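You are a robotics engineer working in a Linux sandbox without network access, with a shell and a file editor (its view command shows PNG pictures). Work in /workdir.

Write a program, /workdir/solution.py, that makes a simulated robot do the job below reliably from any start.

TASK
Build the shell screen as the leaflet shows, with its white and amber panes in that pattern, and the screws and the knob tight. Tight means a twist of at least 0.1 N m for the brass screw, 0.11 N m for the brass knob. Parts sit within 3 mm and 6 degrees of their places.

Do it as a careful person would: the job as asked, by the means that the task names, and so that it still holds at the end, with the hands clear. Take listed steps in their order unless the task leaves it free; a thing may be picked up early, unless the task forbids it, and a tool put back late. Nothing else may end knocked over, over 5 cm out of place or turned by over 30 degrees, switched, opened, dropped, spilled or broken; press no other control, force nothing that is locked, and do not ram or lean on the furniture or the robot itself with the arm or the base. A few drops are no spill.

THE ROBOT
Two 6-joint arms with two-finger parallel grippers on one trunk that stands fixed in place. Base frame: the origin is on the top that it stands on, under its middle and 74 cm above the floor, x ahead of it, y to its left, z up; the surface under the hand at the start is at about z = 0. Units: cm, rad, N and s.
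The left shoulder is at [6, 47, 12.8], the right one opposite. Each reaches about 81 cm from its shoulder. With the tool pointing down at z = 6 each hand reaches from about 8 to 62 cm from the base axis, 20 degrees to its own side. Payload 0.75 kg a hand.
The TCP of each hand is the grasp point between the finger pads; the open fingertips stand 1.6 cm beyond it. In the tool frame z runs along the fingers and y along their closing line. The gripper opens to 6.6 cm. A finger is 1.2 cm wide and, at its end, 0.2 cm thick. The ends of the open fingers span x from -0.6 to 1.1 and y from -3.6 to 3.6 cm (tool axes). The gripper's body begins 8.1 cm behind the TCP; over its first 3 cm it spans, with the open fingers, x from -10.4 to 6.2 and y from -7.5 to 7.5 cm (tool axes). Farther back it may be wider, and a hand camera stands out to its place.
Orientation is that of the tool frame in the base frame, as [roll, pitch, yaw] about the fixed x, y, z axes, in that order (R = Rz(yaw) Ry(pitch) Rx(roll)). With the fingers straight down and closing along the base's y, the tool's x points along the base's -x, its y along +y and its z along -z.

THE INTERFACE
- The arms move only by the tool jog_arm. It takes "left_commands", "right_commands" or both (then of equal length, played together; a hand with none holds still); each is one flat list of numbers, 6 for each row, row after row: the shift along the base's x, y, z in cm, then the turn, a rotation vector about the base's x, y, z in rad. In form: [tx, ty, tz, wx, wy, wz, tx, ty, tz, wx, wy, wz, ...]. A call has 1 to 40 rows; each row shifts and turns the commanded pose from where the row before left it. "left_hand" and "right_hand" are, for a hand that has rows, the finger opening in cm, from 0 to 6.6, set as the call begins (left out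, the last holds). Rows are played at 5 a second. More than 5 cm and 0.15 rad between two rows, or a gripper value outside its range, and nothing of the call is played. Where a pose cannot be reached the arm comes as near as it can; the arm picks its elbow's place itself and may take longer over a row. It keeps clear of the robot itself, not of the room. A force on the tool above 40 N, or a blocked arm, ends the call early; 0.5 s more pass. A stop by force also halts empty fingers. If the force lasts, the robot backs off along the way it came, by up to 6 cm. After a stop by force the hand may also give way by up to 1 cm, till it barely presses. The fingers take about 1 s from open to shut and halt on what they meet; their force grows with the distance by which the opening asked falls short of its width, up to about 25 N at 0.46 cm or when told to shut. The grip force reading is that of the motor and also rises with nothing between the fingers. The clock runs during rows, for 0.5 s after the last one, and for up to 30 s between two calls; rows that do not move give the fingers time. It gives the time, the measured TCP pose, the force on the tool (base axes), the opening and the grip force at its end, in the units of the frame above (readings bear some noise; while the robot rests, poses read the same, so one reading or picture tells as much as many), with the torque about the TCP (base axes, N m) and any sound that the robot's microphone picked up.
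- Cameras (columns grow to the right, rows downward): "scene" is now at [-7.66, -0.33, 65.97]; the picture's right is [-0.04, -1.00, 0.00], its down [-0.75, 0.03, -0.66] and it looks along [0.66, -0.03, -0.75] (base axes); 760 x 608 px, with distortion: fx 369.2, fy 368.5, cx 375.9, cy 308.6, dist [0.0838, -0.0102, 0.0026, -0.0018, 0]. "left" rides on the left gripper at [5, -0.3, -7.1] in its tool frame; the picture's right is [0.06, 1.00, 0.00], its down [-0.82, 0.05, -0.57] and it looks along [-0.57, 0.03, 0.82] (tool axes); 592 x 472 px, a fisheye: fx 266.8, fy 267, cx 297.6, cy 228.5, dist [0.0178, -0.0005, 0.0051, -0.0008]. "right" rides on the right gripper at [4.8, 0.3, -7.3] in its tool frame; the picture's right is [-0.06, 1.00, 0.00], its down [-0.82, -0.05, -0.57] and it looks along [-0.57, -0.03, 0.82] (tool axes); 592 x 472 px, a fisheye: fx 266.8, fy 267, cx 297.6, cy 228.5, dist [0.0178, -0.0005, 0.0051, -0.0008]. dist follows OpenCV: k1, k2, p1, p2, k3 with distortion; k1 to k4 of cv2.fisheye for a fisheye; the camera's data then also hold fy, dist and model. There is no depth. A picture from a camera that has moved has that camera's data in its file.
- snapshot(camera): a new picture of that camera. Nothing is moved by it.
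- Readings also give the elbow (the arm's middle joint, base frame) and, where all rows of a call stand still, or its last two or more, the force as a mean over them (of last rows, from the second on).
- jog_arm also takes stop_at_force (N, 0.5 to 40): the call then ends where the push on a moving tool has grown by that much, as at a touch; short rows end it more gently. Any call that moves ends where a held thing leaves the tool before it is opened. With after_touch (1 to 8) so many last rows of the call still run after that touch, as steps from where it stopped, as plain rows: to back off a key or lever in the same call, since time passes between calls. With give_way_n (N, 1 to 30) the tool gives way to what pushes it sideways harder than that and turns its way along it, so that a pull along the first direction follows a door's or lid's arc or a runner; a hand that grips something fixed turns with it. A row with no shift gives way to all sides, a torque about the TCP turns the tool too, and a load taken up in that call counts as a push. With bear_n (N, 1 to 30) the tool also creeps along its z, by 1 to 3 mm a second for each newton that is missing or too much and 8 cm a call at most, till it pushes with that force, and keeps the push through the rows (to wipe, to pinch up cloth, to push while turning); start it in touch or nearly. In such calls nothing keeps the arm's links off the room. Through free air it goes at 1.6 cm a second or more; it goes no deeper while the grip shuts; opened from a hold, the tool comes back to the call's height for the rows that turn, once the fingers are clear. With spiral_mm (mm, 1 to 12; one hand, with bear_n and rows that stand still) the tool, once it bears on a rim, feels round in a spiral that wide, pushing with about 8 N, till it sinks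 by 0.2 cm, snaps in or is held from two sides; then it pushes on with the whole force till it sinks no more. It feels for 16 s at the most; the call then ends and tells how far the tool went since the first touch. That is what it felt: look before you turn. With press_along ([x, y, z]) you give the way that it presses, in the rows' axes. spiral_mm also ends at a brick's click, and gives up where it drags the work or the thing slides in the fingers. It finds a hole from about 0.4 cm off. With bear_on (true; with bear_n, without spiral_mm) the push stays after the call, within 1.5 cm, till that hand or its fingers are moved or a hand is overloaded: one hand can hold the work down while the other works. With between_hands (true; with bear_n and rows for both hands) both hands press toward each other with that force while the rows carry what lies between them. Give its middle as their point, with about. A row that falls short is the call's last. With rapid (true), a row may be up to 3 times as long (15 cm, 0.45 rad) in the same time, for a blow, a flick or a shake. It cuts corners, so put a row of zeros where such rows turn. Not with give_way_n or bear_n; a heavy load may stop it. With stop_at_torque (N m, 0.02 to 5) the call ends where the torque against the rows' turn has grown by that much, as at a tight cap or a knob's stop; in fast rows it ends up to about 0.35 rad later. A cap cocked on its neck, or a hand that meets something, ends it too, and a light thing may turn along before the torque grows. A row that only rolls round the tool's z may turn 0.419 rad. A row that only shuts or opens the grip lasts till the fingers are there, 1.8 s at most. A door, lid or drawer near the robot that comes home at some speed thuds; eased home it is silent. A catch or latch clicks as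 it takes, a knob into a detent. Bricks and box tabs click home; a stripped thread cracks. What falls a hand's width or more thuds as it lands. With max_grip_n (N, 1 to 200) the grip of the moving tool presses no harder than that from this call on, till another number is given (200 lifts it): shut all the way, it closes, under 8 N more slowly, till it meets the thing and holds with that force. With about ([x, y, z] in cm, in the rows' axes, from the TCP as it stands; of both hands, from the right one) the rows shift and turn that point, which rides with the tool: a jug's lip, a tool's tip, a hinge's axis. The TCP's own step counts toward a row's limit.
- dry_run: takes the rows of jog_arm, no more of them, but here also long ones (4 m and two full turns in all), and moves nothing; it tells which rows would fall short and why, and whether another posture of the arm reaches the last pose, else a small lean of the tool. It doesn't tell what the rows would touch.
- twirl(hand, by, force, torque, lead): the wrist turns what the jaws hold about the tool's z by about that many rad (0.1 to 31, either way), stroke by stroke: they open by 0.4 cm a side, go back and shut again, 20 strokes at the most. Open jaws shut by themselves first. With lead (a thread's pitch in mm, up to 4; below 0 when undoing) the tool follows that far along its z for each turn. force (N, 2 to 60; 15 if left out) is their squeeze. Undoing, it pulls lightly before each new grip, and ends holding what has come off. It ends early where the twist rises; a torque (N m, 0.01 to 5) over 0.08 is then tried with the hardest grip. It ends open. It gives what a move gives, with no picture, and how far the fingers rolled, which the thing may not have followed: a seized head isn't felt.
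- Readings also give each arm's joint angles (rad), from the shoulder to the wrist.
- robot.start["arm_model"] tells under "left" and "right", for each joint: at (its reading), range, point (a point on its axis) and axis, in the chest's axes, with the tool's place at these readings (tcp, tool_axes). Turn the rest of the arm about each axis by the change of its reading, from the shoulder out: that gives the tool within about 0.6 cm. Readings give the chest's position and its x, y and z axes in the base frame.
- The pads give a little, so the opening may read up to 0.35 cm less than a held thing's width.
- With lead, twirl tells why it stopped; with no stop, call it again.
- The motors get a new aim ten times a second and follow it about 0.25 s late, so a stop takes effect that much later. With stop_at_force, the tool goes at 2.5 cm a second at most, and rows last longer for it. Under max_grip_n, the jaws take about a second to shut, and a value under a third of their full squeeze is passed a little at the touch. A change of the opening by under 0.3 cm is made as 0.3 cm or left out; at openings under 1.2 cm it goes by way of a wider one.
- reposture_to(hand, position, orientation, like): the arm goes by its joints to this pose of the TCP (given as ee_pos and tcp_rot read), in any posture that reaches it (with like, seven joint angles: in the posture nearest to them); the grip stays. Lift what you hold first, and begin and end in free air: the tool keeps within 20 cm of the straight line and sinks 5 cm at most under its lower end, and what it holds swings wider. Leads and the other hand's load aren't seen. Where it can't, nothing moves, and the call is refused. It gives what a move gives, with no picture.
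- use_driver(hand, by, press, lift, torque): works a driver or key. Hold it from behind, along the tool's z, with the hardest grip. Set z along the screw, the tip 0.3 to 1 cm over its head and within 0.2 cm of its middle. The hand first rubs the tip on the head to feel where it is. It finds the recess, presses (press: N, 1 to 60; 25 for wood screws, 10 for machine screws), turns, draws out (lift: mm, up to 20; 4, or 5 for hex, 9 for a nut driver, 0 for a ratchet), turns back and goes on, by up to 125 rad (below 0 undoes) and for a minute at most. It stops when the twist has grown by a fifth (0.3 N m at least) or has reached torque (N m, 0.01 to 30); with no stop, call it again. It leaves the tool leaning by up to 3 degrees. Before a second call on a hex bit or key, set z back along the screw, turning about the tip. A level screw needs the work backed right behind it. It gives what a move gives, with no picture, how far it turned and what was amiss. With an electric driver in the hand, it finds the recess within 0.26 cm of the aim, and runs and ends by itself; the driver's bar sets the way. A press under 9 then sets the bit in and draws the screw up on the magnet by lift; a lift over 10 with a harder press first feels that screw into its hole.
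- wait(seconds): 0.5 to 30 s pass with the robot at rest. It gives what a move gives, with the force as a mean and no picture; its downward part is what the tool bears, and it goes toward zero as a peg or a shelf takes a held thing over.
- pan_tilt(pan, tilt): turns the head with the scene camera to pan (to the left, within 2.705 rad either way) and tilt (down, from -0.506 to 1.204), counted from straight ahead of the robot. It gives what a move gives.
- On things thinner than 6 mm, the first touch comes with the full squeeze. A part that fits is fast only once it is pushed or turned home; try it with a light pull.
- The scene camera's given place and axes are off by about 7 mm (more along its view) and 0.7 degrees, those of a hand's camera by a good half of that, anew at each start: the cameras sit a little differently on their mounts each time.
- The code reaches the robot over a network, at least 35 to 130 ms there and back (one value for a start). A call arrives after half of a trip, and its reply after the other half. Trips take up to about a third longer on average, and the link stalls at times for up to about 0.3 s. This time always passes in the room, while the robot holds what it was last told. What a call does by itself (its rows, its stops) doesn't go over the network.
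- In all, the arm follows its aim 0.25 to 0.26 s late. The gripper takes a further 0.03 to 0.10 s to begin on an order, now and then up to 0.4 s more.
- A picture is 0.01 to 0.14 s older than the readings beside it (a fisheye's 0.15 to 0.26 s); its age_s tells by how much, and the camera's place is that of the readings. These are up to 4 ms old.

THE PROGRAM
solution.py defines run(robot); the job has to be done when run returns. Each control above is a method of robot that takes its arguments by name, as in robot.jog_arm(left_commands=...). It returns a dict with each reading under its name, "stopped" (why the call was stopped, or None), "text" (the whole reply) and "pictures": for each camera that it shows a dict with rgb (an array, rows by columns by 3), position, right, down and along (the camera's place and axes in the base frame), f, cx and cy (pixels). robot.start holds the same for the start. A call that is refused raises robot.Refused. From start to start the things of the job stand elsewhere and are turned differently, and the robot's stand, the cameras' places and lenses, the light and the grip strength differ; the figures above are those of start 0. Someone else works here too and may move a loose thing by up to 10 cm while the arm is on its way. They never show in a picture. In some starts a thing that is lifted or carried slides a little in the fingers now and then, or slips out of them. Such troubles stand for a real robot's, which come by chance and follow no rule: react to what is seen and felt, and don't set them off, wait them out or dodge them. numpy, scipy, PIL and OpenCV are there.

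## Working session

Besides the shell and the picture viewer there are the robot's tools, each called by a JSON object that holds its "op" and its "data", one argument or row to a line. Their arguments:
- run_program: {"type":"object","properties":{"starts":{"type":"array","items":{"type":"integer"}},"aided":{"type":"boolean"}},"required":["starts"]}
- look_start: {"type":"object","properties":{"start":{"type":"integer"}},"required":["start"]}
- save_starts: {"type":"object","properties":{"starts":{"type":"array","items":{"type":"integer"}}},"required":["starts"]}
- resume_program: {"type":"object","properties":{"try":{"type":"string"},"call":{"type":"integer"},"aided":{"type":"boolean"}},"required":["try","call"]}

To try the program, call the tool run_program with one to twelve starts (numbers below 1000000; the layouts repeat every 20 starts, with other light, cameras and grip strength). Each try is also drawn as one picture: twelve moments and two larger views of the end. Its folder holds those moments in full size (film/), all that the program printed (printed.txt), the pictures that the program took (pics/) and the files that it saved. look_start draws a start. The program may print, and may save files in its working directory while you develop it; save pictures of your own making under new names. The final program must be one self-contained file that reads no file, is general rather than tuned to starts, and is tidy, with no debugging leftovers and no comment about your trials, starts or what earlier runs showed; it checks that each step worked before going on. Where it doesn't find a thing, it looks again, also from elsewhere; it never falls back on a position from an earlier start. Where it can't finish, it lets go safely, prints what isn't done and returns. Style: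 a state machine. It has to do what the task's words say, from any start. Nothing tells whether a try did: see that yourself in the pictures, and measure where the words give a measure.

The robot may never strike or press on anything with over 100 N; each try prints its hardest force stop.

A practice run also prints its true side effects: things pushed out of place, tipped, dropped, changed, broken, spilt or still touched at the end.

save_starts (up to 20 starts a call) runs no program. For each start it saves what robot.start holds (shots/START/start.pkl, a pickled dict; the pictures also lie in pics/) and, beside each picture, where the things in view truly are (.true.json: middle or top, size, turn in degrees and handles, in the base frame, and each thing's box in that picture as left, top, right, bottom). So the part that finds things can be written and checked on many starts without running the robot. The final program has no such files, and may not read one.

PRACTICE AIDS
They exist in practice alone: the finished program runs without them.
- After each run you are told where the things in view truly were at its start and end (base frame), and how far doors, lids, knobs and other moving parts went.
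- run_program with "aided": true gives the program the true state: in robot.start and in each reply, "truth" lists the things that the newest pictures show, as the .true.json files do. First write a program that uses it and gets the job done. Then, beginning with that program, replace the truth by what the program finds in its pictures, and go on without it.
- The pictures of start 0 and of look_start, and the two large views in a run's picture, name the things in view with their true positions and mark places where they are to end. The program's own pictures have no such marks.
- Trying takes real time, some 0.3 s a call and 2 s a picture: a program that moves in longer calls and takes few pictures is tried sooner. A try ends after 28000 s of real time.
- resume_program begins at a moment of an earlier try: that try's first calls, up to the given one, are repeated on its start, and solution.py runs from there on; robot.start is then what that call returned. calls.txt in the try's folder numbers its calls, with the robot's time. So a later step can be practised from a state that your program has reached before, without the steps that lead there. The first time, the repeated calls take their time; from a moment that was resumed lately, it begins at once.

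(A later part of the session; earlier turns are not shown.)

```bash
cd /workdir; cat src/c_arm.py
```

```text
# ---------------------------------------------------------------------------------------------
# Arms
# ---------------------------------------------------------------------------------------------

JOINTS = [0, 1, 3, 4, 5, 6]
WAIST, SHOULDER, ELBOW, FOREARM, WRIST, ROLL = range(6)
WIDE_OPEN = 6.6
FULL_GRIP = 200
ROLL_RANGE = 2.85


class Kinematics:
    """An arm's chain of joints, from the model that the robot gives."""

    LEAST_ELBOW = 0.33

    def __init__(self, model, chest):
        self.rest = np.array(model["at"])[JOINTS]
        self.limits = np.array(model["range"])[JOINTS] + [0.08, -0.08]
        self.limits[2, 0] = self.LEAST_ELBOW
        self.points = np.array(model["point"])[JOINTS] + chest
        axes = np.array(model["axis"])[JOINTS]
        self.axes = axes / np.linalg.norm(axes, axis=1, keepdims=True)
        self.tool = pose(*np.add(model["tcp"], chest))
        self.tool[:3, :3] = Rotation.from_matrix(np.transpose(model["tool_axes"])).as_matrix()

    def forward(self, joints):
        """The tool's pose, and the joints' twists in base axes as columns."""
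        chain, twists = np.eye(4), []
        turns = Rotation.from_rotvec(self.axes * (joints - self.rest)[:, None]).as_matrix()
        for point, axis, turn in zip(self.points, self.axes, turns):
            link = np.eye(4)
            link[:3, :3], link[:3, 3] = turn, point - turn @ point
            twists.append(np.r_[carry(chain, point), chain[:3, :3] @ axis])
            chain = chain @ link
        points, axes = np.hsplit(np.array(twists), 2)
        return chain @ self.tool, np.c_[np.cross(points, axes), axes].T

    def solve(self, goal, seed):
        """The joint angles near a seed that come closest to a pose."""
        joints, weights = np.array(seed, float), np.array([1, 1, 1, 20, 20, 20])
        for _ in range(40):
            tool, twists = self.forward(joints)
            miss = gap(goal, tool) * weights
            if np.abs(miss).max() < 1e-3:
                break
            jacobian = adjoint(pose(*-tool[:3, 3])) @ twists * weights[:, None]
            step = np.linalg.solve(jacobian.T @ jacobian + 0.05 * np.eye(6), jacobian.T @ miss)
            joints += step * min(1, 0.3 / np.abs(step).max())
        return joints

    def reaches(self, goal):
        joints = wrap(self.solve(goal, self.rest))
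        within = np.all((joints > self.limits[:, 0]) & (joints < self.limits[:, 1]))
        return within and np.abs(gap(goal, self.forward(joints)[0])).max() < 0.02


class Arm:
    """Moves one arm to true poses. It allows for the joints' offsets, sag and friction."""

    SLACK = np.array([0.6, 1.5, 1.5, 1, 1, 2]) * 1e-3
    LEARNING = 0.4

    def __init__(self, robot, side):
        start = robot.start
        self.robot, self.side = robot, side
        self.sign = 1 if side == "left" else -1
        self.shoulder = np.array([6, 47 * self.sign])
        self.chain = Kinematics(start["arm_model"][side], start["chest position"])
        self._read(start)
        self._guess_aim()
        self.offsets = np.zeros(6)
        self.mount = self.given_mount = inverse(self.tool) @ camera_pose(start["pictures"][side])

    def _read(self, reply):
        read = pose(*reply[f"{self.side}_ee_pos"])
        read[:3, :3] = Rotation.from_euler("xyz", reply[f"{self.side}_tcp_rot"]).as_matrix()
        self.joints = self.chain.solve(read, np.array(reply[f"{self.side}_joint angles"])[JOINTS])
        self.width = reply[f"{self.side}_gripper_width"]

    def _guess_aim(self):
        """Takes the arm to be commanded to stay where it is. The next move tells how true that was."""
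        self.aim = self.chain.forward(self.joints - self._sag_and_friction(self.joints)[0])[0]
        self.learning = 1

    @property
    def tool(self):
        """Where the tool truly is."""
        return self.chain.forward(self.joints + self.offsets)[0]

    def bearing(self, place):
        """The direction from the shoulder to a place."""
        return np.arctan2(*(place[:2, 3] - self.shoulder)[::-1])

    def leaning(self, goal, point=(0, 0, 0)):
        """A pose, leant outwards about a point of the tool as far as it takes to come within reach."""
        pivot = pose(*carry(goal, point), self.bearing(goal))
        leant = (pivot @ twist([0, 0, 0, 0, -lean, 0]) @ inverse(pivot) @ goal for lean in np.arange(0, 0.15, 0.015))
        return next(filter(self.chain.reaches, leant), goal)

    def _jog(self, aims, width=None, **options):
        """Plays aims, one a row. Tells why the robot stopped early, if it did."""
        rows = list(map(gap, aims, [self.aim, *aims]))
        if width is not None:
            options[f"{self.side}_hand"] = float(width)
        reply = self.robot.jog_arm(**{f"{self.side}_commands": np.ravel(rows).tolist()}, **options)
        self._read(reply)
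        self.aim = aims[-1]
        if reply["stopped"]:
            self._guess_aim()
        if "out of reach" in reply["text"]:
            self.learning = 1
            raise Trouble(f"the {self.side} arm fell short")
        return reply["stopped"]

    def _sag_and_friction(self, joints):
        """How far each joint hangs from its aim in a posture, and how far it trails when it moves."""
        lever = np.linalg.norm(self.chain.forward(joints)[0][:2, 3] - self.shoulder)
        return np.array([[0, 0.5 * lever, 12, 0, 0, 0], [2.2, 5 + 0.29 * lever, 5.2, 1.8, 3.7, 2.6]]) * 1e-3

    def _play(self, postures, width=None, touching=False):
        """Plays joint readings, one a row. At the end the lead is taken off, or the joints would creep on."""
        resting, joints, ways, aims = self.chain.solve(self.aim, self.joints), self.joints, np.zeros(6), []
        for posture in postures:
            moving = np.abs(posture - joints) > self.SLACK
            ways = np.where(moving, np.sign(posture - joints), ways)
            joints = np.where(moving, posture, joints)
            sag, friction = self._sag_and_friction(joints)
            resting = np.where(ways == 0, resting, joints - sag)
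            aims.append(resting + ways * friction)
        aims += [aims[-1]] * (3 if width is None else max(3, 5 - len(aims))) + [resting]
        aims = [self.aim] + [self.chain.forward(aim)[0] for aim in aims]
        rows = []
        for start, row in zip(aims, map(gap, aims[1:], aims)):
            parts = int(max(np.linalg.norm(row[:3]) / 4.8, np.linalg.norm(row[3:]) / 0.145)) + 1
            rows += [nudged(start, row * (part + 1) / parts) for part in range(parts)]
        for first in range(0, len(rows), 40):
            if why := self._jog(rows[first:first + 40], width):
                raise Trouble(f"the {self.side} arm was stopped: {why}")
        if not touching:
            self.aim = self.chain.forward(resting - self.learning * (joints - self.joints) * (ways != 0))[0]
            self.learning = self.LEARNING

    def follow(self, path, **options):
        """Plays true poses, one a row. The option touching says that something may hold the tool back."""
        postures = list(itertools.accumulate(path, lambda seed, goal: self.chain.solve(goal, seed),
                                             initial=self.joints + self.offsets))
        if np.abs(gap(path[-1], self.chain.forward(postures[-1])[0])).max() > 0.05:
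            raise Trouble(f"the {self.side} arm cannot reach that far")
        self._play(postures[1:] - self.offsets, **options)

    def _slopes(self, point):
        """Where a point of the tool is, and how each joint moves it."""
        tool, twists = self.chain.forward(self.joints + self.offsets)
        here = carry(tool, point)
        return here, (adjoint(pose(*-here)) @ twists)[:3]

    def line_up(self, point, target, height, tolerance=0.06):
        """Brings a point of the tool so high over a target that the shoulder alone lets it down there.

        The elbow, which sticks and slips the most, stays still.
        """
        for _ in range(8):
            here, slopes = self._slopes(point)
            change = np.zeros(6)
            change[[WAIST, SHOULDER, WRIST]] = np.linalg.solve(slopes[:, [WAIST, SHOULDER, WRIST]], target - here)
            change[SHOULDER] += height / slopes[2, SHOULDER]
            change *= np.linalg.norm(slopes * change, axis=0) > np.array([1, 4, 0, 0, 1, 0]) * tolerance
            if not change.any():
                break
            self._play([self.joints + change])

    def dip(self, depth):
        """Lets the tool down, or up, by the shoulder alone."""
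        change = np.eye(6)[SHOULDER] * -depth / self._slopes((0, 0, 0))[1][2, SHOULDER]
        self._play([self.joints + share * change for share in np.linspace(0.25, 1, 4)], touching=depth > 0)

    def _glide(self, start, goal, step):
        """Poses on the straight way to a goal, with a soft start and end. The wrist never winds up."""
        first, last = (np.r_[end[:3, 3], untwist(pose(yaw=-self.bearing(end)) @ end @ DOWNWARD)[3:]]
                       for end in (start, goal))
        turn = max(np.linalg.norm((last - first)[3:]), np.linalg.norm(gap(goal, start)[3:]))
        count = int(np.ceil(1.25 * max(np.linalg.norm((last - first)[:3]) / step, turn / 0.13) + 0.01))
        speeds = np.minimum(np.minimum(np.arange(1, count + 1), np.arange(count, 0, -1)), 1 + count / 5)
        for six in first + np.outer(np.cumsum(speeds) / speeds.sum(), last - first):
            yield pose(*six[:3], self.bearing(twist(six))) @ twist([0, 0, 0, *six[3:]]) @ DOWNWARD

    def move(self, *goals, step=3.0, **options):
        legs = zip((self.tool, *goals), goals)
        self.follow([target for start, goal in legs for target in self._glide(start, goal, step)], **options)

    def settle(self, goal, point=(0, 0, 0), sideways=0.08, upward=0.3):
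        """Nudges the tool until a point of it is this near to its place in the goal."""
        for _ in range(5):
            miss = carry(goal, point) - carry(self.tool, point)
            turn = np.linalg.norm(gap(goal, self.tool)[3:])
            if np.hypot(*miss[:2]) < sideways and abs(miss[2]) < upward and turn < 0.02:
                return
            self.move(goal, step=0.6)
        if (carry(self.tool, point) - carry(goal, point))[2] > upward + 0.2:
            raise Trouble(f"something is under the {self.side} hand")

    def grip(self, width, force=FULL_GRIP):
        self._jog([self.aim] * 7, width, max_grip_n=force)

    def roll(self, to, step, point=(0, 0, 0), **options):
        """Rolls the wrist to an angle, about a point of the tool. Tells whether a twist stopped it."""
        angles = np.linspace(0, to - self.joints[ROLL], min(40, int(abs(to - self.joints[ROLL]) / step) + 1) + 1)
        aims = [self.aim @ pose(*point, angle) @ inverse(pose(*point)) for angle in angles[1:]]
        why = self._jog((aims + aims[-1:] * 3)[:40], **options)
        if why and "torque" not in why and "left the tool" not in why:
            raise Trouble(f"the {self.side} arm was stopped: {why}")
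        return bool(why) and "torque" in why

    def snapshot(self):
        picture = self.robot.snapshot(camera=self.side)["pictures"][self.side]
        self.joints = self.chain.solve(camera_pose(picture) @ inverse(self.given_mount), self.joints)
        return View(picture, self.tool @ self.mount)

    def hide_fingers(self, view):
        for hull in FINGER_HULLS:
            for side in (1, -1):
                view.hide(carry(self.tool, (hull + [0, self.width / 2, 0]) * [1, side, 1]))

    def look(self):
        """A view from the hand, without its own fingers."""
        view = self.snapshot()
        self.hide_fingers(view)
        return view

    def fit_fingers(self, covariance):
        """Corrects the camera's place on the hand by the fingers' outline. Gives the doubt that is left."""
        view, tool = self.snapshot(), self.tool
        corners = [(FINGER_OUTLINE + [0, self.width / 2, 0]) * [1, side, 1] for side in (1, -1)]
        strewn = [(a + share * (b - a), side * (b - a) / np.linalg.norm(b - a))
                  for side, finger in zip((1, -1), corners)
                  for a, b, count in zip(finger, finger[1:], (14, 20, 10, 50))
                  for share in np.linspace(0.06, 0.94, count)]
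        points, tangents = map(np.array, zip(*strewn))
        edges = Outline(points, tangents, view.across(tool, points, tangents)[1],
                        np.tile([BLACK, NOTHING], (len(points), 1)), np.zeros((len(points), 2)),
                        np.ones(len(points), bool))
        rough = align_colours(view, list(silhouettes(view, edges, [BLACK])), tool, covariance)
        found = align_edges(view, edges, rough, tool, covariance)
        if found.score < 0.6:
            raise Trouble(f"the {self.side} camera does not make out its fingers")
        self.mount = inverse(found.pose) @ view.camera
        return found.covariance


class Calibration:
    """A Kalman filter over the arms' joint offsets, the three cameras' mounts and the frame's pose."""

    BLOCKS = {"left": 0, "right": 12, "scene": 24, "frame": 30}
    JOINT_ERRORS = np.array([0.025, 0.015, 0.02, 0.055, 0.04, 0.04])

    def __init__(self, robot, arms):
        self.robot, self.arms = robot, arms
        for arm in arms.values():
            arm.offsets, arm.mount = np.zeros(6), arm.given_mount
        self.head = camera_pose(robot.start["pictures"]["scene"])
        self.frame = np.eye(4)
        arm_doubt = spread(*self.JOINT_ERRORS, *np.zeros(6))
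        self.doubt = block_diag(arm_doubt, arm_doubt, spread(0.5, 0.5, 0.8, 0.012, 0.012, 0.012), np.zeros((6, 6)))

    def _block(self, name, skip=0):
        return slice(self.BLOCKS[name] + skip, self.BLOCKS[name] + skip + 6)

    def _reset(self, block, covariance):
        self.doubt[block, :] = self.doubt[:, block] = 0
        self.doubt[block, block] = covariance

    def set_mount(self, arm, covariance):
        """Takes over the doubt that the fit of an arm's fingers has left."""
        to_camera = adjoint(inverse(arm.mount))
        self._reset(self._block(arm.side, 6), to_camera @ covariance @ to_camera.T)

    def set_frame(self, place, shift, turn):
        """The frame stands flat on the table, within about this shift and turn of a place."""
        self.frame = pose(*place[:2, 3], 0, heading(place))
        self._reset(self._block("frame"), spread(shift, shift, 0.02, 0.001, 0.001, turn))

    def loosen_frame(self, shift, turn):
        """The frame may have been nudged by about this much."""
        self.doubt[self._block("frame"), self._block("frame")] += spread(shift, shift, 0, 0, 0, turn)

    def turn_frame_round(self):
        """Swaps the names of the frame's two like ends."""
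        self.frame = self.frame @ HALF_TURN
        swap = block_diag(np.eye(self.BLOCKS["frame"]), adjoint(HALF_TURN))
        self.doubt = swap @ self.doubt @ swap.T

    def overview(self):
        return View(self.robot.snapshot(camera="scene")["pictures"]["scene"], self.head)

    def sight_frame(self, view, shape, arm=None, others=(), least_score=0.6):
        """Fits the frame in a view of the head or of an arm. A good fit corrects everything."""
        effects = np.zeros((6, len(self.doubt)))
        if arm is None:
            effects[:, self._block("scene")] = adjoint(view.camera)
        else:
            joints = self._block(arm.side)
            self.doubt[joints, joints] += spread(*0.025 * self.JOINT_ERRORS)
            effects[:, joints] = arm.chain.forward(arm.joints + arm.offsets)[1]
            effects[:, self._block(arm.side, 6)] = adjoint(view.camera)
        effects = -adjoint(inverse(self.frame)) @ effects
        effects[:, self._block("frame")] = np.eye(6)
        prior = effects @ self.doubt @ effects.T + spread(0.01, 0.01, 0.01, 0.0005, 0.0005, 0.0005)
        found = fit(view, shape, self.frame, prior, others)
        if found.score < least_score:
            return False
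        gain = self.doubt @ effects.T @ np.linalg.inv(prior)
        self.doubt -= gain @ (prior - found.covariance) @ gain.T
        seen = inverse(view.camera) @ found.pose
        for _ in range(3):
            self._correct(gain @ untwist(inverse(self.frame) @ view.camera @ seen))
            view.camera = self.head if arm is None else arm.tool @ arm.mount
        return True

    def _correct(self, change):
        """Applies a change. The filter is linear, so a large one leaves some doubt behind."""
        for arm in self.arms.values():
            arm.offsets = arm.offsets + change[self._block(arm.side)]
            arm.mount = arm.mount @ twist(change[self._block(arm.side, 6)])
        self.head = self.head @ twist(change[self._block("scene")])
        self.frame = self.frame @ twist(change[self._block("frame")])
        self.doubt += spread(*0.08 * change)
```

```bash
cd /workdir; sed -n 1,340p src/d_job.py
```

```text
# ---------------------------------------------------------------------------------------------
# The parts and the leaflet's steps
# ---------------------------------------------------------------------------------------------

# What a search looks for, its model (none for the part itself), the places on it for parts,
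# and the turns to try where its footprint does not tell them apart.
Stand = namedtuple("Stand", "footprint shape places turns", defaults=[None, [pose()], [pose()]])
# grip: the hand's pose at the part's place. thickness: the part's size between the fingers.
# entry: the height of its foot where it first meets the screen. twist: N m at which turning ends.
# lying: the pose of its model at its place.
Kind = namedtuple("Kind", "name side pieces stand grip thickness entry twist lying", defaults=[None, np.eye(4)])
Step = namedtuple("Step", "kind seat deed", defaults=["fit the"])

RAIL_FOOT = 16.15
RAIL_TOP = RAIL_FOOT + RAIL_HEIGHT
PAD_MIDDLE = 0.35
HANDLE_MIDDLE = 6.9


def pine_stand(length, width, height, *layout):
    """Only the top of a stand offers edges, as its sides may lie in deep shade."""
    top, sides = slab(length / 2, width / 2, height - 0.01, height, PINE), slab(length / 2, width / 2, 0, height - 0.01, SHADE)
    return Stand(Footprint(length, width, height, PINE), Shape([top], [sides]), *layout)


ON_RACK = pine_stand(23.2, 7.85, 1.53, [pose(x, 0, 0, np.pi / 2) for x in range(-10, 11, 4)])
ON_HOLDER = pine_stand(3.62, 4.02, 1.93, [pose(z=0.08)], [pose(yaw=k * np.pi / 8) for k in range(8)])
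ON_BLOCK = pine_stand(6.62, 2.84, 0.88, [pose(-1.745), pose(1.745)])

GROOVED_POST = Kind("post", "left", POST, ON_HOLDER, hand(PAD_MIDDLE, 0, 14.7), 1.6, BASE_TOP)
WHITE_PANE = Kind("white pane", "left", pane(WHITE), ON_RACK, hand(PAD_MIDDLE, 0, 6.4), 0.25, POST_TOP)
AMBER_PANE = WHITE_PANE._replace(name="amber pane", pieces=pane(AMBER))
CROSS_BAR = Kind("cross bar", "right", BAR, Stand(Footprint(5.4, 1.4, 1.55, WOOD)),
                 hand(PAD_MIDDLE, 0, 2.1), 1.15, POST_TOP)
TOP_RAIL = Kind("top rail", "right", RAIL, Stand(Footprint(24.1, 2.5, 1.7, WOOD)),
                hand(PAD_MIDDLE, 0, 2.05), 2.5, POST_TOP)
BRASS_SCREW = Kind("screw", "right", SCREW, ON_BLOCK, hand(0.1, 0, 3.0), 1.08, RAIL_TOP, 0.05)
BRASS_KNOB = Kind("knob", "right", KNOB, Stand(Footprint(2.4, 2.4, 2.0, BRASS)),
                  hand(0.1, 0, 2.1), 2.56, RAIL_FOOT + STUD_TOP, 0.14)
SCREWDRIVER = Kind("screwdriver", "right", DRIVER, Stand(Footprint(5.4, 3.2, 3.0, HANDLE), turns=[pose(), HALF_TURN]),
                   hand(-0.1, 0, 1.85, np.pi), 3.3, RAIL_TOP + SCREW_HEAD, 0.16,
                   twist([HANDLE_MIDDLE, 0, 1.0, 0, 0.09 - np.pi / 2, 0]))


def across_bays(kinds, height):
    return [Step(kind, pose(x, 0, height)) for kind, x in zip(kinds, (-BAY, 0, BAY))]


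LEAFLET = [Step(GROOVED_POST, pose(x, 0, BASE_TOP - TENON)) for x in (-BAY / 2, BAY / 2)]
LEAFLET += across_bays([WHITE_PANE, AMBER_PANE, WHITE_PANE], 2.93)
LEAFLET += across_bays([CROSS_BAR] * 3, 8.98)
LEAFLET += across_bays([AMBER_PANE, WHITE_PANE, AMBER_PANE], 10.55)
LEAFLET += [Step(TOP_RAIL, pose(z=RAIL_FOOT))]
LEAFLET += [Step(BRASS_SCREW, pose(x, 0, RAIL_TOP - SHANK)) for x in (-SCREW_HOLE, SCREW_HOLE)]
LEAFLET += [Step(SCREWDRIVER, pose(x, 0, SCREWDRIVER.entry, np.pi), "tighten a screw with the")
            for x in (-SCREW_HOLE, SCREW_HOLE)]
LEAFLET += [Step(SCREWDRIVER, None, "put back the"), Step(BRASS_KNOB, pose(z=RAIL_TOP))]


# ---------------------------------------------------------------------------------------------
# The job
# ---------------------------------------------------------------------------------------------

State = Enum("State", "CALIBRATE PARK FIND GRASP STAND_UP CARRY INSERT FASTEN TIGHTEN STOW CHECK "
                      "RECOVER GIVE_UP FINISH DONE")

PATIENCE = 5
CLEAR_HEIGHT = 23.0
LOWEST_IN_BAY = 13.2
PIVOT_GRIP = 12
STEEPEST_TILT = 1.45
SURE_STAND = 0.68
IN_STAND = spread(0.2, 0.2, 0.04, 0.01, 0.01, 0.05)
VIEW_MISMATCH = spread(0.03, 0.03, 0.08, 0.002, 0.002, 0.004)
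AIM_SHIFTS = [(0, 0)] * 2 + [0.1 * direction(k * 2.4) for k in range(6)]

# Where the frame may stand for the left arm, the best first: its near post's x and y, and its yaw.
BERTHS = [(12.8, 0, 0.28), (12.8, 0, 0.24), (12.8, 0, 0.2), (12.8, 2, 0.08), (12.8, 3.3, 0)]


def tow_path(frame, post, goal):
    """Poses of the frame as its end post (at x = post) is drawn to a point and the other end trails.

    A long tow keeps some pull on the frame, which takes the trailing end away from the trays.
    """
    path, point, yaw = [frame], carry(frame, (post, 0, 0))[:2], heading(frame)
    outward = np.pi * (post < 0)
    while (distance := np.linalg.norm(goal - point)) > 0.05:
        off_axis = wrap(np.arctan2(*(goal - point)[::-1]) - yaw - outward)
        if distance > 13:
            off_axis = np.clip(off_axis, -1.3, 1.3)
        point = point + min(0.8, distance) * direction(yaw + outward + off_axis)
        yaw += min(0.8, distance) * np.sin(off_axis) / (2 * END_POST)
        path.append(pose(*point, 0, yaw) @ pose(-post))
    return path


def swing_of(held):
    """The angle between a held screwdriver and the fingers."""
    return np.arctan2(-held[0, 2], -held[2, 2])


def swung(held, swing):
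    """A held screwdriver's pose once it has pivoted between the pads to this angle."""
    return pose(z=0.2) @ twist([0, 0, 0, 0, swing - swing_of(held), 0]) @ pose(z=-0.2) @ held


class Job:
    """The state machine. Each state's method does its work and gives the next state.

    A setback leads by RECOVER and PARK to the stage that the present step has reached.
    """

    def __init__(self, robot):
        self.robot = robot
        self.arms = {side: Arm(robot, side) for side in ("left", "right")}
        self.world = Calibration(robot, self.arms)
        self.screen = Shape(FRAME)
        self.berths = {}
        self.done = 0
        self.stage = State.CALIBRATE
        self.setbacks = 0
        self.place = None
        self.stands = []
        self.held = None
        self.driver_home = None

    def run(self, state=State.CALIBRATE):
        while state is not State.DONE:
            try:
                state = getattr(self, state.name.lower())()
            except (Trouble, self.robot.Refused) as trouble:
                print(f"{state.name}: {trouble}")
                self.setbacks += 1
                if state is State.GIVE_UP:
                    state = State.FINISH
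                elif state is State.FINISH:
                    state = State.DONE
                else:
                    state = State.RECOVER if self.setbacks <= PATIENCE else State.GIVE_UP

    @property
    def step(self):
        return LEAFLET[min(self.done, len(LEAFLET) - 1)]

    @property
    def kind(self):
        return self.step.kind

    @property
    def arm(self):
        return self.arms[self.kind.side]

    @property
    def helper(self):
        return next(arm for arm in self.arms.values() if arm is not self.arm)

    @property
    def seat(self):
        return self.world.frame @ self.step.seat

    def reach_stage(self, stage):
        self.stage = stage
        return stage

    def count_step(self):
        """The present step is done: the model of the screen grows by its part."""
        self.done += 1
        self.setbacks = 0
        built = [piece for step in LEAFLET[:self.done] if step.kind is not SCREWDRIVER
                 for piece in moved(step.kind.pieces, step.seat)]
        self.screen = Shape(FRAME + [piece for piece in built if piece[1] == WOOD],
                            [piece for piece in built if piece[1] != WOOD])
        self.stage = State.FIND

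    # ----- Ways through the room

    def travel(self, arm, goal, height=CLEAR_HEIGHT, **options):
        """Up, across and down."""
        ends = [raised(end, max(0, height - end[2, 3])) for end in (arm.tool, goal)]
        arm.move(*map(arm.leaning, ends), goal, **options)

    def withdraw(self, arm):
        """Parks an arm, with what it holds, out of the other's way and out of the head's view."""
        rest, height = hand(22, 31 * arm.sign, 26, -0.6 * arm.sign), CLEAR_HEIGHT
        if arm is self.arm and self.held is not None:
            height = max(self.kind.entry + 1.6 + self.held[2, 3], 20)
            rest = hand(15, 20 * arm.sign, height)
        if np.linalg.norm(gap(rest, arm.tool)[:3]) > 2:
            self.travel(arm, rest, height)

    def surveys(self, arm, places):
        """Views of the table, each with the arm that took it: from the head, then from a hand."""
        yield self.world.overview(), None
        for x, y in places:
            self.travel(arm, hand(x, y * arm.sign, 26, 0, 0.1), width=WIDE_OPEN)
            yield arm.look(), arm

    # ----- The frame

    def find_frame(self):
        last = self.world.frame
        for view, arm in self.surveys(self.helper, [(16, 8), (24, 14)]):
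            for guess in [last, *search(view, Footprint(24.5, 9.2, 2.9, WOOD), 0, (8, 52, -24, 24), 2)]:
                turned = np.cos(heading(guess) - heading(last)) < 0
                self.world.set_frame(guess @ HALF_TURN if turned else guess, 0.5, 0.04)
                if self.world.sight_frame(view, self.screen, arm):
                    return
        self.world.set_frame(last, 0.5, 0.04)
        raise Trouble("the frame is not to be seen")

    def sight_frame(self, arm):
        if not self.world.sight_frame(arm.look(), self.screen, arm):
            raise Trouble("the frame is not where it was")

    def choose_berths(self, view):
        """For each arm, the best berth whose outer edge is bare table."""
        for corners, _ in FRAME:
            view.hide(carry(self.world.frame, corners))
        for arm in self.arms.values():
            berths = [pose(x, y * arm.sign, 0, yaw * arm.sign) @ pose(END_POST) for x, y, yaw in BERTHS]
            edge = np.linspace((-4, 5.6 * arm.sign, 0), (12.8, 5.6 * arm.sign, 0), 30)
            pixels = view.project(np.array([carry(berth, edge) for berth in berths]))
            blocked = (view.shows(pixels) * (sample(likeness(view.rgb, TABLE), pixels) < 0.5)).sum(1)
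            self.berths[arm.side] = berths[np.argmin(np.maximum(blocked, 1))]

    def calibrate(self):
        """Finds each camera's place on its hand, then the joints' offsets from views of the frame."""
        self.world = Calibration(self.robot, self.arms)
        for arm in self.arms.values():
            self.travel(arm, hand(10, 22 * arm.sign, 6, 0, -0.4))
            covariance = spread(0.35, 0.35, 0.35, 0.008, 0.008, 0.008)
            for width in (WIDE_OPEN, 2):
                arm.grip(width)
                covariance = arm.fit_fingers(covariance)
            self.world.set_mount(arm, covariance)
            self.withdraw(arm)
        self.find_frame()
        for arm in self.arms.values():
            frame = self.world.frame
            for turn, distance, tilt, height in ((0.5, 18, 0.45, 22), (0, 12, 0.1, 23), (-0.5, 18, 0.3, 27)):
                yaw = arm.bearing(frame) + turn * arm.sign
                arm.move(hand(*(frame[:2, 3] - distance * direction(yaw)), height, yaw, tilt), width=WIDE_OPEN)
                self.sight_frame(arm)
            self.withdraw(arm)
        view = self.world.overview()
        if not self.world.sight_frame(view, self.screen):
            raise Trouble("the frame has moved")
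        self.choose_berths(view)
        ends = carry(self.world.frame, [(-END_POST, 0, 0), (END_POST, 0, 0)])[:, :2]
        if np.linalg.norm(ends - BERTHS[0][:2], axis=1).argmin():
            self.world.turn_frame_round()
        self.stage = State.FIND
        return State.PARK

    def tow_reach(self, way, arm, *poses):
        """As much of the frame's way as an arm can go with all these poses (in the frame's axes) in reach."""
        return list(itertools.takewhile(lambda frame: all(arm.chain.reaches(frame @ each) for each in poses), way))

    def tow(self, post, goal):
        """Draws the end post at x = post towards a point, with the arm and the grip that get farthest."""
        railed = any(step.kind is TOP_RAIL for step in LEAFLET[:self.done])
        height, thickness = (RAIL_TOP + 0.1, TOP_RAIL.thickness) if railed else (POST_TOP - 2.3, 1.6)
        arms = [self.helper, self.arm] if self.held is None else [self.helper]
        plans = [(arm, hand(post, 0, height, 0, tilt), hand(post - 15 * tilt, 0, height + 5.5, 0, 1.6 * tilt))
                 for tilt in (0, 0.15, 0.3) for arm in arms]
        way = tow_path(self.world.frame, post, goal)
        arm, grip, over = max(plans, key=lambda plan: len(self.tow_reach(way, *plan)))
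        self.withdraw(self.helper if arm is self.arm else self.arm)
        self.travel(arm, self.world.frame @ over, height + 5.5, width=5)
        self.sight_frame(arm)
        way = [frame @ grip for frame in self.tow_reach(tow_path(self.world.frame, post, goal), arm, grip, over)]
        if not way:
            raise Trouble("the frame is out of reach")
        arm.move(raised(way[0], 1.5), way[0])
        arm.settle(way[0], sideways=0.15)
        arm.grip(0)
        if abs(arm.width - thickness) > 0.4:
            raise Trouble("the fingers missed the frame")
        arm.follow(way, touching=True)
        arm.move(pose(*0.7 * gap(way[-1], arm.tool)[:2]) @ way[-1], step=0.5, touching=True)
        self.world.set_frame(arm.tool @ inverse(grip), 0.6, 0.06)
        arm.grip(5)
        arm.move(self.world.frame @ over)
        self.sight_frame(arm)
        self.withdraw(arm)

    def park(self):
        """Brings the frame close, with its far end on the side of the arm that is to work."""
        for tolerance in np.linspace(0.8, 2, 7) + (self.kind.twist is not None):
            ends = [carry(frame, [(-END_POST, 0, 0), (END_POST, 0, 0)])[:, :2]
                    for frame in (self.world.frame, self.berths[self.arm.side])]
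            (near, far), (near_goal, far_goal) = ends
            far_goal = near + 2 * END_POST * (far_goal - near) / np.linalg.norm(far_goal - near)
            if np.linalg.norm(near - near_goal) > tolerance + 0.2:
                self.tow(-END_POST, near_goal)
            elif np.linalg.norm(far - far_goal) > tolerance:
                self.tow(END_POST, far_goal)
            else:
                return self.stage
        raise Trouble("the frame would not go where the arms reach it")

    # ----- Fetching a part

    def facing(self, place):
        """A part's place, turned as far as its shape allows towards a straight wrist."""
        off = wrap(heading(place @ self.kind.grip @ DOWNWARD) - self.arm.bearing(place))
        if self.kind is SCREWDRIVER:
            return place @ pose(yaw=np.clip(off, -ROLL_RANGE, ROLL_RANGE) - off)
        return place @ pose(yaw=(0 if self.kind.twist else wrap(2 * off) / 2) - off)

    def over_place(self, place, height=0.0):
        """The hand's pose for a grasp of the part at a place, or that much over it."""
        return self.arm.leaning(raised(self.facing(place) @ self.kind.grip, height))

    def resting_doubt(self, shift, rise):
        """The doubt about the stand's place, or about the part's if it has none."""
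        return spread(shift, shift, rise, 0.007, 0.007, min(0.15, 2 * shift / self.kind.stand.footprint.length))

    def candidates(self, view):
        """Where a view shows parts of the wanted kind, each with its stand, in the order to take them."""
        stand, shape = self.kind.stand, Shape(moved(self.kind.pieces, self.kind.lying))
        for corners, _ in (slab(12.5, 5, 0, BASE_TOP), slab(12.1, 1.3, 0, 21)):
            view.hide(carry(self.world.frame, corners))
        area = (6, 56, *sorted((2 * self.arm.sign, 56 * self.arm.sign)))
        found = []
        for rough in search(view, stand.footprint, TRAY_FLOOR, area, 5):
            stands, doubt = [], self.resting_doubt(0.5, 0.1)
            if stand.shape:
                rough, _, score = best_fit(view, stand.shape, rough @ stand.turns, doubt)
                if score < SURE_STAND:
                    continue
                stands, doubt = [(stand.shape, rough)], IN_STAND
            fits = [best_fit(view, shape, rough @ place @ stand.turns, doubt, stands) for place in stand.places]
            found += [(each, stands) for each in fits if each.score > 0.4 or self.kind is BRASS_SCREW]
        found.sort(key=lambda each: -each[0].score)
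        if self.kind is GROOVED_POST:
            found.sort(key=lambda each: (each[0].score < 0.6, round(each[0].pose[0, 3] / 5)))
        return [(each.pose, stands) for each, stands in found[:4]]
```

```bash
cd /workdir; sed -n 340,680p src/d_job.py
```

```text
    def sight_place(self, shift, rise):
        """Fits the stand and then the part from the hand over them. Tells whether the part is there."""
        view, doubt, stand = self.arm.look(), self.resting_doubt(shift, rise), self.kind.stand
        if stand.shape:
            found = best_fit(view, stand.shape, self.stands[0][1] @ stand.turns, doubt)
            if found.score < SURE_STAND:
                return False
            self.place = min(found.pose @ stand.places, key=lambda each: np.linalg.norm(gap(each, self.place)[:3]))
            self.stands, doubt = [(stand.shape, found.pose)], IN_STAND
        shape = Shape(moved(self.kind.pieces, self.kind.lying))
        found = best_fit(view, shape, self.place @ stand.turns, doubt, self.stands)
        self.place = pose(*found.pose[:3, 3], heading(found.pose))
        return found.score > 0.58

    def find(self):
        for view, _ in self.surveys(self.arm, [(20, 30), (28, 38), (26, 20)]):
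            for self.place, self.stands in self.candidates(view):
                self.travel(self.arm, self.over_place(self.place, 6), width=min(self.kind.thickness + 3, WIDE_OPEN))
                if self.sight_place(0.4, 0.15):
                    return State.GRASP
        raise Trouble(f"no {self.kind.name} is to be found")

    def gripping(self):
        return max(0.05, self.kind.thickness - 0.5) < self.arm.width < self.kind.thickness + 0.25

    def slip_doubt(self):
        """How the held part may have shifted in the fingers, as a covariance in its own axes."""
        to_part = adjoint(inverse(self.held) @ pose(z=1))
        lengthwise = 0.03 if self.kind is BRASS_SCREW else 0.1
        turns = (0.02, 0.03, 0.03) if self.kind is SCREWDRIVER else (0.015, 0.03, 0.01)
        return to_part @ spread(0.12, 0.03, lengthwise, *turns) @ to_part.T

    def find_held(self, *views):
        """Finds the part in the fingers: near where it was, or else farther off. Each view refines the last."""
        tool, driver = self.arm.tool, self.kind is SCREWDRIVER
        swings = [swung(self.held, swing) for swing in np.arange(-0.2, 1.9, 0.2) if driver]
        for guesses, widening, least_score in (([self.held], 1, 0.55), ([self.held, *swings], 12, 0.43)):
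            places, doubt, score = tool @ guesses, widening * self.slip_doubt(), 0
            for view in views:
                found = best_fit(view, Shape(self.kind.pieces), places, doubt, [(self.screen, self.world.frame)])
                if found.score > 0.43:
                    places, score = [found.pose], max(score, found.score)
                    doubt = self.slip_doubt() if driver else found.covariance + VIEW_MISMATCH
            if score > least_score:
                self.held = inverse(tool) @ places[0]
                return
        raise Trouble(f"the {self.kind.name} is not as it was in the fingers")

    def grasp(self):
        arm, kind = self.arm, self.kind
        arm.move(self.over_place(self.place, 3), width=kind.thickness + 2)
        if not self.sight_place(0.2, 0.08):
            raise Trouble(f"the {kind.name} is gone")
        goal = self.over_place(self.place)
        arm.move(raised(goal, 0.8), step=1)
        arm.move(goal, step=0.6)
        arm.settle(goal, sideways=0.1, upward=0.15)
        miss = untwist(inverse(self.facing(self.place) @ kind.grip) @ arm.tool)
        arm.grip(0)
        if not self.gripping():
            raise Trouble(f"the fingers missed the {kind.name}")
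        self.held = inverse(kind.grip @ twist(miss * [1, 0, 1, 0, 1, 0])) @ kind.lying
        self.stage = State.CARRY
        if kind is SCREWDRIVER:
            self.stage = State.STOW if self.step.seat is None else State.STAND_UP
            self.driver_home = self.place if self.driver_home is None else self.driver_home
        arm.move(raised(arm.tool, 4), step=1)
        self.find_held(arm.look())
        return self.stage

    # ----- Fitting a part

    def over_seat(self, height, shift=(0, 0)):
        """The hand's pose that has the part's foot at a height over its seat. Round parts go straight down."""
        place, foot = self.seat @ pose(*shift, height - self.step.seat[2, 3]), self.held[:3, 3]
        return self.arm.leaning(place @ (DOWNWARD @ pose(*-foot) if self.kind.twist else inverse(self.held)), foot)

    def foot(self):
        """The height of the held part's foot."""
        return (self.arm.tool @ self.held)[2, 3] - self.world.frame[2, 3]

    def watch(self, height):
        """Puts the idle hand where it sees the screen from the side, about the seat and this height."""
        sign, along = self.helper.sign, np.clip(self.step.seat[0, 3], -BAY, BAY)
        height = max(13, height + (10 if self.kind.twist else 6))
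        goal = self.world.frame @ hand(along, 16 * sign, height, -sign * np.pi / 2, 0.65)
        if np.linalg.norm(gap(goal, self.helper.tool)[:3]) > 1:
            self.helper.move(goal, width=WIDE_OPEN)

    def sight_both(self):
        """Finds the screen and the held part in the views of both hands."""
        self.world.loosen_frame(0.05, 0.004)
        views = {arm: arm.look() for arm in (self.arm, self.helper)}
        seen = False
        for arm, view in views.items():
            view.camera = arm.tool @ arm.mount
            self.arm.hide_fingers(view)
            part = (Shape(self.kind.pieces), self.arm.tool @ self.held)
            seen |= self.world.sight_frame(view, self.screen, arm, [part])
        if not seen:
            raise Trouble("the frame is not where it was")
        views[self.arm].camera = self.arm.tool @ self.arm.mount
        self.find_held(*views.values())

    def carry(self):
        arm, kind = self.arm, self.kind
        self.watch(kind.entry)
        hover = self.over_seat(kind.entry + 1.6)
        if kind is GROOVED_POST:
            self.travel(arm, self.over_seat(kind.entry + 1.6, (0, 8)), hover[2, 3])
            arm.move(hover)
        else:
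            self.travel(arm, hover, hover[2, 3] + 0.8)
        self.sight_both()
        return State.TIGHTEN if kind is SCREWDRIVER else State.INSERT

    def aim(self, shift):
        """Lines the held part up just over its seat."""
        arm, entry = self.arm, self.kind.entry
        hover = self.over_seat(entry + 0.5, shift)
        if np.linalg.norm(gap(hover, arm.tool)[3:]) > 0.012 or self.foot() > entry + 1:
            arm.move(hover, step=0.6)
        for last in (False, True):
            foot = self.held[:3, 3]
            arm.line_up(foot, carry(self.over_seat(entry, shift), foot), 0.5)
            if not last:
                self.sight_both()

    def let_go(self, stage):
        """Opens the fingers. Without the part in them, the step goes on from this stage."""
        self.held, self.stage = None, stage
        self.arm.grip(min(self.kind.thickness + 1.5, WIDE_OPEN))

    def insert(self):
        arm, kind, seat = self.arm, self.kind, self.step.seat[2, 3]
        for shift in AIM_SHIFTS:
            self.aim(shift)
            arm.dip(self.foot() - kind.entry + 0.7)
            self.sight_both()
            if self.foot() < kind.entry - 0.3:
                lowest = seat + 0.1 if kind.twist else max(seat - 0.6, LOWEST_IN_BAY - self.held[2, 3])
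                arm.move(self.over_seat(lowest), step=0.4 if kind.twist else 0.8, touching=True)
                if self.foot() < max(seat + 0.95, lowest + 0.6):
                    break
            arm.dip(self.foot() - kind.entry - 0.5)
        else:
            raise Trouble(f"the {kind.name} would not go in")
        if kind.twist:
            return self.reach_stage(State.FASTEN)
        self.let_go(State.CHECK)
        arm.move(raised(arm.tool, max(3, 21 - arm.tool[2, 3])), step=1.5)
        return State.CHECK

    def fasten(self):
        """Runs a screw or the knob down with the fingers, stroke by stroke, until the twist rises."""
        arm, kind = self.arm, self.kind
        self.withdraw(self.helper)
        if self.held is not None:
            arm.roll(ROLL_RANGE, 0.2)
            self.let_go(State.FASTEN)
        else:
            self.travel(arm, arm.leaning(self.seat @ kind.grip @ pose(z=-2)), width=kind.thickness + 1.5)
        for stroke in range(12):
            arm.roll(-ROLL_RANGE, 0.4)
            self.world.loosen_frame(0.1, 0.008)
            self.sight_frame(arm)
            seat = pose(*self.seat[:3, 3], heading(arm.tool @ DOWNWARD))
            grip = arm.leaning(raised(seat @ kind.grip, 0.2 + max(0, 0.35 - 0.09 * stroke)), (0, 0, FINGERTIP))
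            arm.settle(grip, (0, 0, FINGERTIP), upward=0.1)
            arm.grip(0)
            if not self.gripping():
                raise Trouble(f"the fingers missed the {kind.name}")
            tight = all(arm.roll(ROLL_RANGE, pace, stop_at_torque=kind.twist) for pace in (0.2, 0.1))
            self.let_go(State.CHECK if tight else State.FASTEN)
            if tight:
                break
        else:
            if kind is BRASS_KNOB:
                raise Trouble("the knob does not get tight")
        arm.move(arm.leaning(raised(arm.tool, 3)), step=1.5)
        return State.CHECK

    def check(self):
        """Looks whether the part sits in its seat: at a round one from above, at others from the side."""
        kind, eye = self.kind, self.arm if self.kind.twist else self.helper
        if kind.twist:
            self.travel(eye, eye.leaning(self.seat @ kind.grip @ pose(z=-3.5)))
        else:
            self.withdraw(self.arm)
            self.watch(self.step.seat[2, 3] + 3)
        view = eye.look()
        self.world.loosen_frame(0.1, 0.008)
        if not self.world.sight_frame(view, self.screen, eye):
            raise Trouble("the frame is not where it was")
        found = fit(view, Shape(kind.pieces), self.seat, spread(0.1, 0.05, 0.4, 0.01, 0.02, 0.01),
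                    [(self.screen, self.world.frame)])
        if found.score < 0.45:
            self.stage = State.FIND
            raise Trouble(f"the {kind.name} is not in its seat")
        if np.linalg.norm(gap(found.pose, self.seat)[:3]) > 0.3:
            self.stage = State.FASTEN if kind.twist else State.CHECK
            raise Trouble(f"the {kind.name} is not quite home")
        self.withdraw(self.arm)
        helper = self.helper
        self.count_step()
        if self.done == len(LEAFLET):
            return State.FINISH
        if self.arm is helper:
            self.withdraw(helper)
        return State.PARK

    # ----- The screwdriver

    def on_tip(self, spot, yaw, tilt, swing):
        """The hand's pose that has the screwdriver's tip on a spot, at this angle to the fingers."""
        turned = hand(yaw=yaw, tilt=tilt)
        return pose(*(spot - (turned @ swung(self.held, swing))[:3, 3])) @ turned

    def stand_up(self):
        """Sets the screwdriver on its tip and swings the hand up, so that it pivots in a light grip.

        It leans a little the way it is to pivot, so that the push on its tip helps.
        """
        arm, spot = self.arm, np.r_[self.driver_home[:2, 3] + (0, 7), TRAY_FLOOR]
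        yaw = arm.bearing(self.driver_home) + 1.65
        self.travel(arm, hand(*spot[:2], 13, yaw), 13)
        self.find_held(arm.look())
        swing = swing_of(self.held)
        tilt = min(swing, STEEPEST_TILT)
        if swing > tilt + 0.12:
            self.lay_driver_down()
            raise Trouble("the screwdriver has to be taken anew")
        arm.move(*(self.on_tip(spot + [0, 0, height], yaw, tilt, swing) for height in (3, 1)))
        arm.grip(0, PIVOT_GRIP)
        arm.move(self.on_tip(spot - [0, 0, 0.4], yaw, tilt, swing), step=0.4, touching=True)
        for _ in range(6):
            pressed = (arm.tool @ self.held)[:3, 3] - [0, 0, 0.6]
            goal = max(0, swing - 0.5)
            stages = np.linspace((tilt, swing), (min(goal + 0.15 * np.sign(swing), STEEPEST_TILT), goal), 10)
            arm.follow([self.on_tip(pressed, yaw, *stage) for stage in stages], touching=True)
            self.held = swung(self.held, goal)
            self.find_held(arm.look())
            tilt, swing = stages[-1, 0], swing_of(self.held)
            if abs(swing) < 0.04 or swing > STEEPEST_TILT:
                break
        arm.grip(0)
        arm.move(raised(arm.tool, 4), step=1)
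        self.find_held(arm.look())
        if abs(swing_of(self.held)) > 0.1:
            raise Trouble("the screwdriver does not stand straight in the fingers")
        return self.reach_stage(State.CARRY)

    def drive(self):
        """Presses the screwdriver down and turns it. Tells whether the screw stopped it."""
        self.arm.dip(self.foot() - self.kind.entry + 1)
        return self.arm.roll(ROLL_RANGE, 0.12, self.held[:3, 3], stop_at_torque=self.kind.twist)

    def tighten(self):
        for shift in AIM_SHIFTS:
            self.aim(shift)
            tight = self.drive() and self.drive()
            self.arm.dip(-1)
            if tight:
                break
        else:
            raise Trouble("the screw does not get tight")
        self.count_step()
        return self.reach_stage(State.STOW if self.step.seat is None else State.CARRY)

    def lay_driver_down(self):
        """Sets the screwdriver's tip where it lay and lowers the handle, which pivots in a light grip."""
        arm, home = self.arm, self.facing(self.driver_home)
        spot, yaw = np.r_[carry(home, (HANDLE_MIDDLE, 0, 0))[:2], TRAY_FLOOR], heading(home) + np.pi
        way = [self.on_tip(spot - [0, 0, 0.1], yaw, 0, swing)
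               for swing in np.linspace(min(swing_of(self.held), STEEPEST_TILT), STEEPEST_TILT, 26)]
        way = [raised(each, max(0, TRAY_FLOOR + FINGERTIP + 0.35 - each[2, 3])) for each in way]
        self.travel(arm, raised(way[0], 3), RAIL_TOP + 9.5)
        arm.move(raised(way[0], 0.9), step=1)
        arm.grip(0, PIVOT_GRIP)
        arm.move(way[0], step=0.4, touching=True)
        arm.follow(way, touching=True)
        self.let_go(State.FIND)
        arm.move(raised(arm.tool, 6), step=1)

    def stow(self):
        self.lay_driver_down()
        self.place, self.stands = self.driver_home, []
        seen, off = self.sight_place(0.8, 0.2), gap(self.place, self.driver_home)
        if self.setbacks == 0 and not (seen and np.hypot(*off[:2]) < 3.5 and abs(off[5]) < 0.4):
            raise Trouble("the screwdriver is not in its place")
        self.withdraw(self.arm)
        self.count_step()
        return State.PARK

    # ----- Setbacks and the end

    def recover(self):
        """Frees and withdraws both hands, keeping hold of a part that is still held, and finds the frame."""
        for arm in self.arms.values():
            if arm is self.arm and self.held is not None:
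                arm.grip(0)
                if not self.gripping():
                    self.held = None
                    self.stage = State.FIND
                elif self.stage is State.FASTEN:
                    self.held = None
            if arm is not self.arm or self.held is None:
                arm.grip(min(arm.width + 1.5, WIDE_OPEN))
            self.withdraw(arm)
        if self.stage is State.CALIBRATE:
            return State.CALIBRATE
        self.find_frame()
        return State.PARK

    def give_up(self):
        """Says what is left and puts a held part back where it came from."""
        print("Not done:", ", ".join(f"{step.deed} {step.kind.name}" for step in LEAFLET[self.done:]))
        if self.held is not None and self.kind is SCREWDRIVER:
            self.lay_driver_down()
        elif self.held is not None:
            goal = self.facing(self.place) @ inverse(self.held)
            self.travel(self.arm, raised(goal, 3), self.kind.entry + 2.4 + self.held[2, 3])
            self.arm.move(raised(goal, 0.2), step=0.6, touching=True)
        return State.FINISH

    def finish(self):
        self.held = None
        for arm in self.arms.values():
            arm.grip(min(arm.width + 1.5, WIDE_OPEN))
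            self.withdraw(arm)
        return State.DONE


def run(robot):
    Job(robot).run()
```

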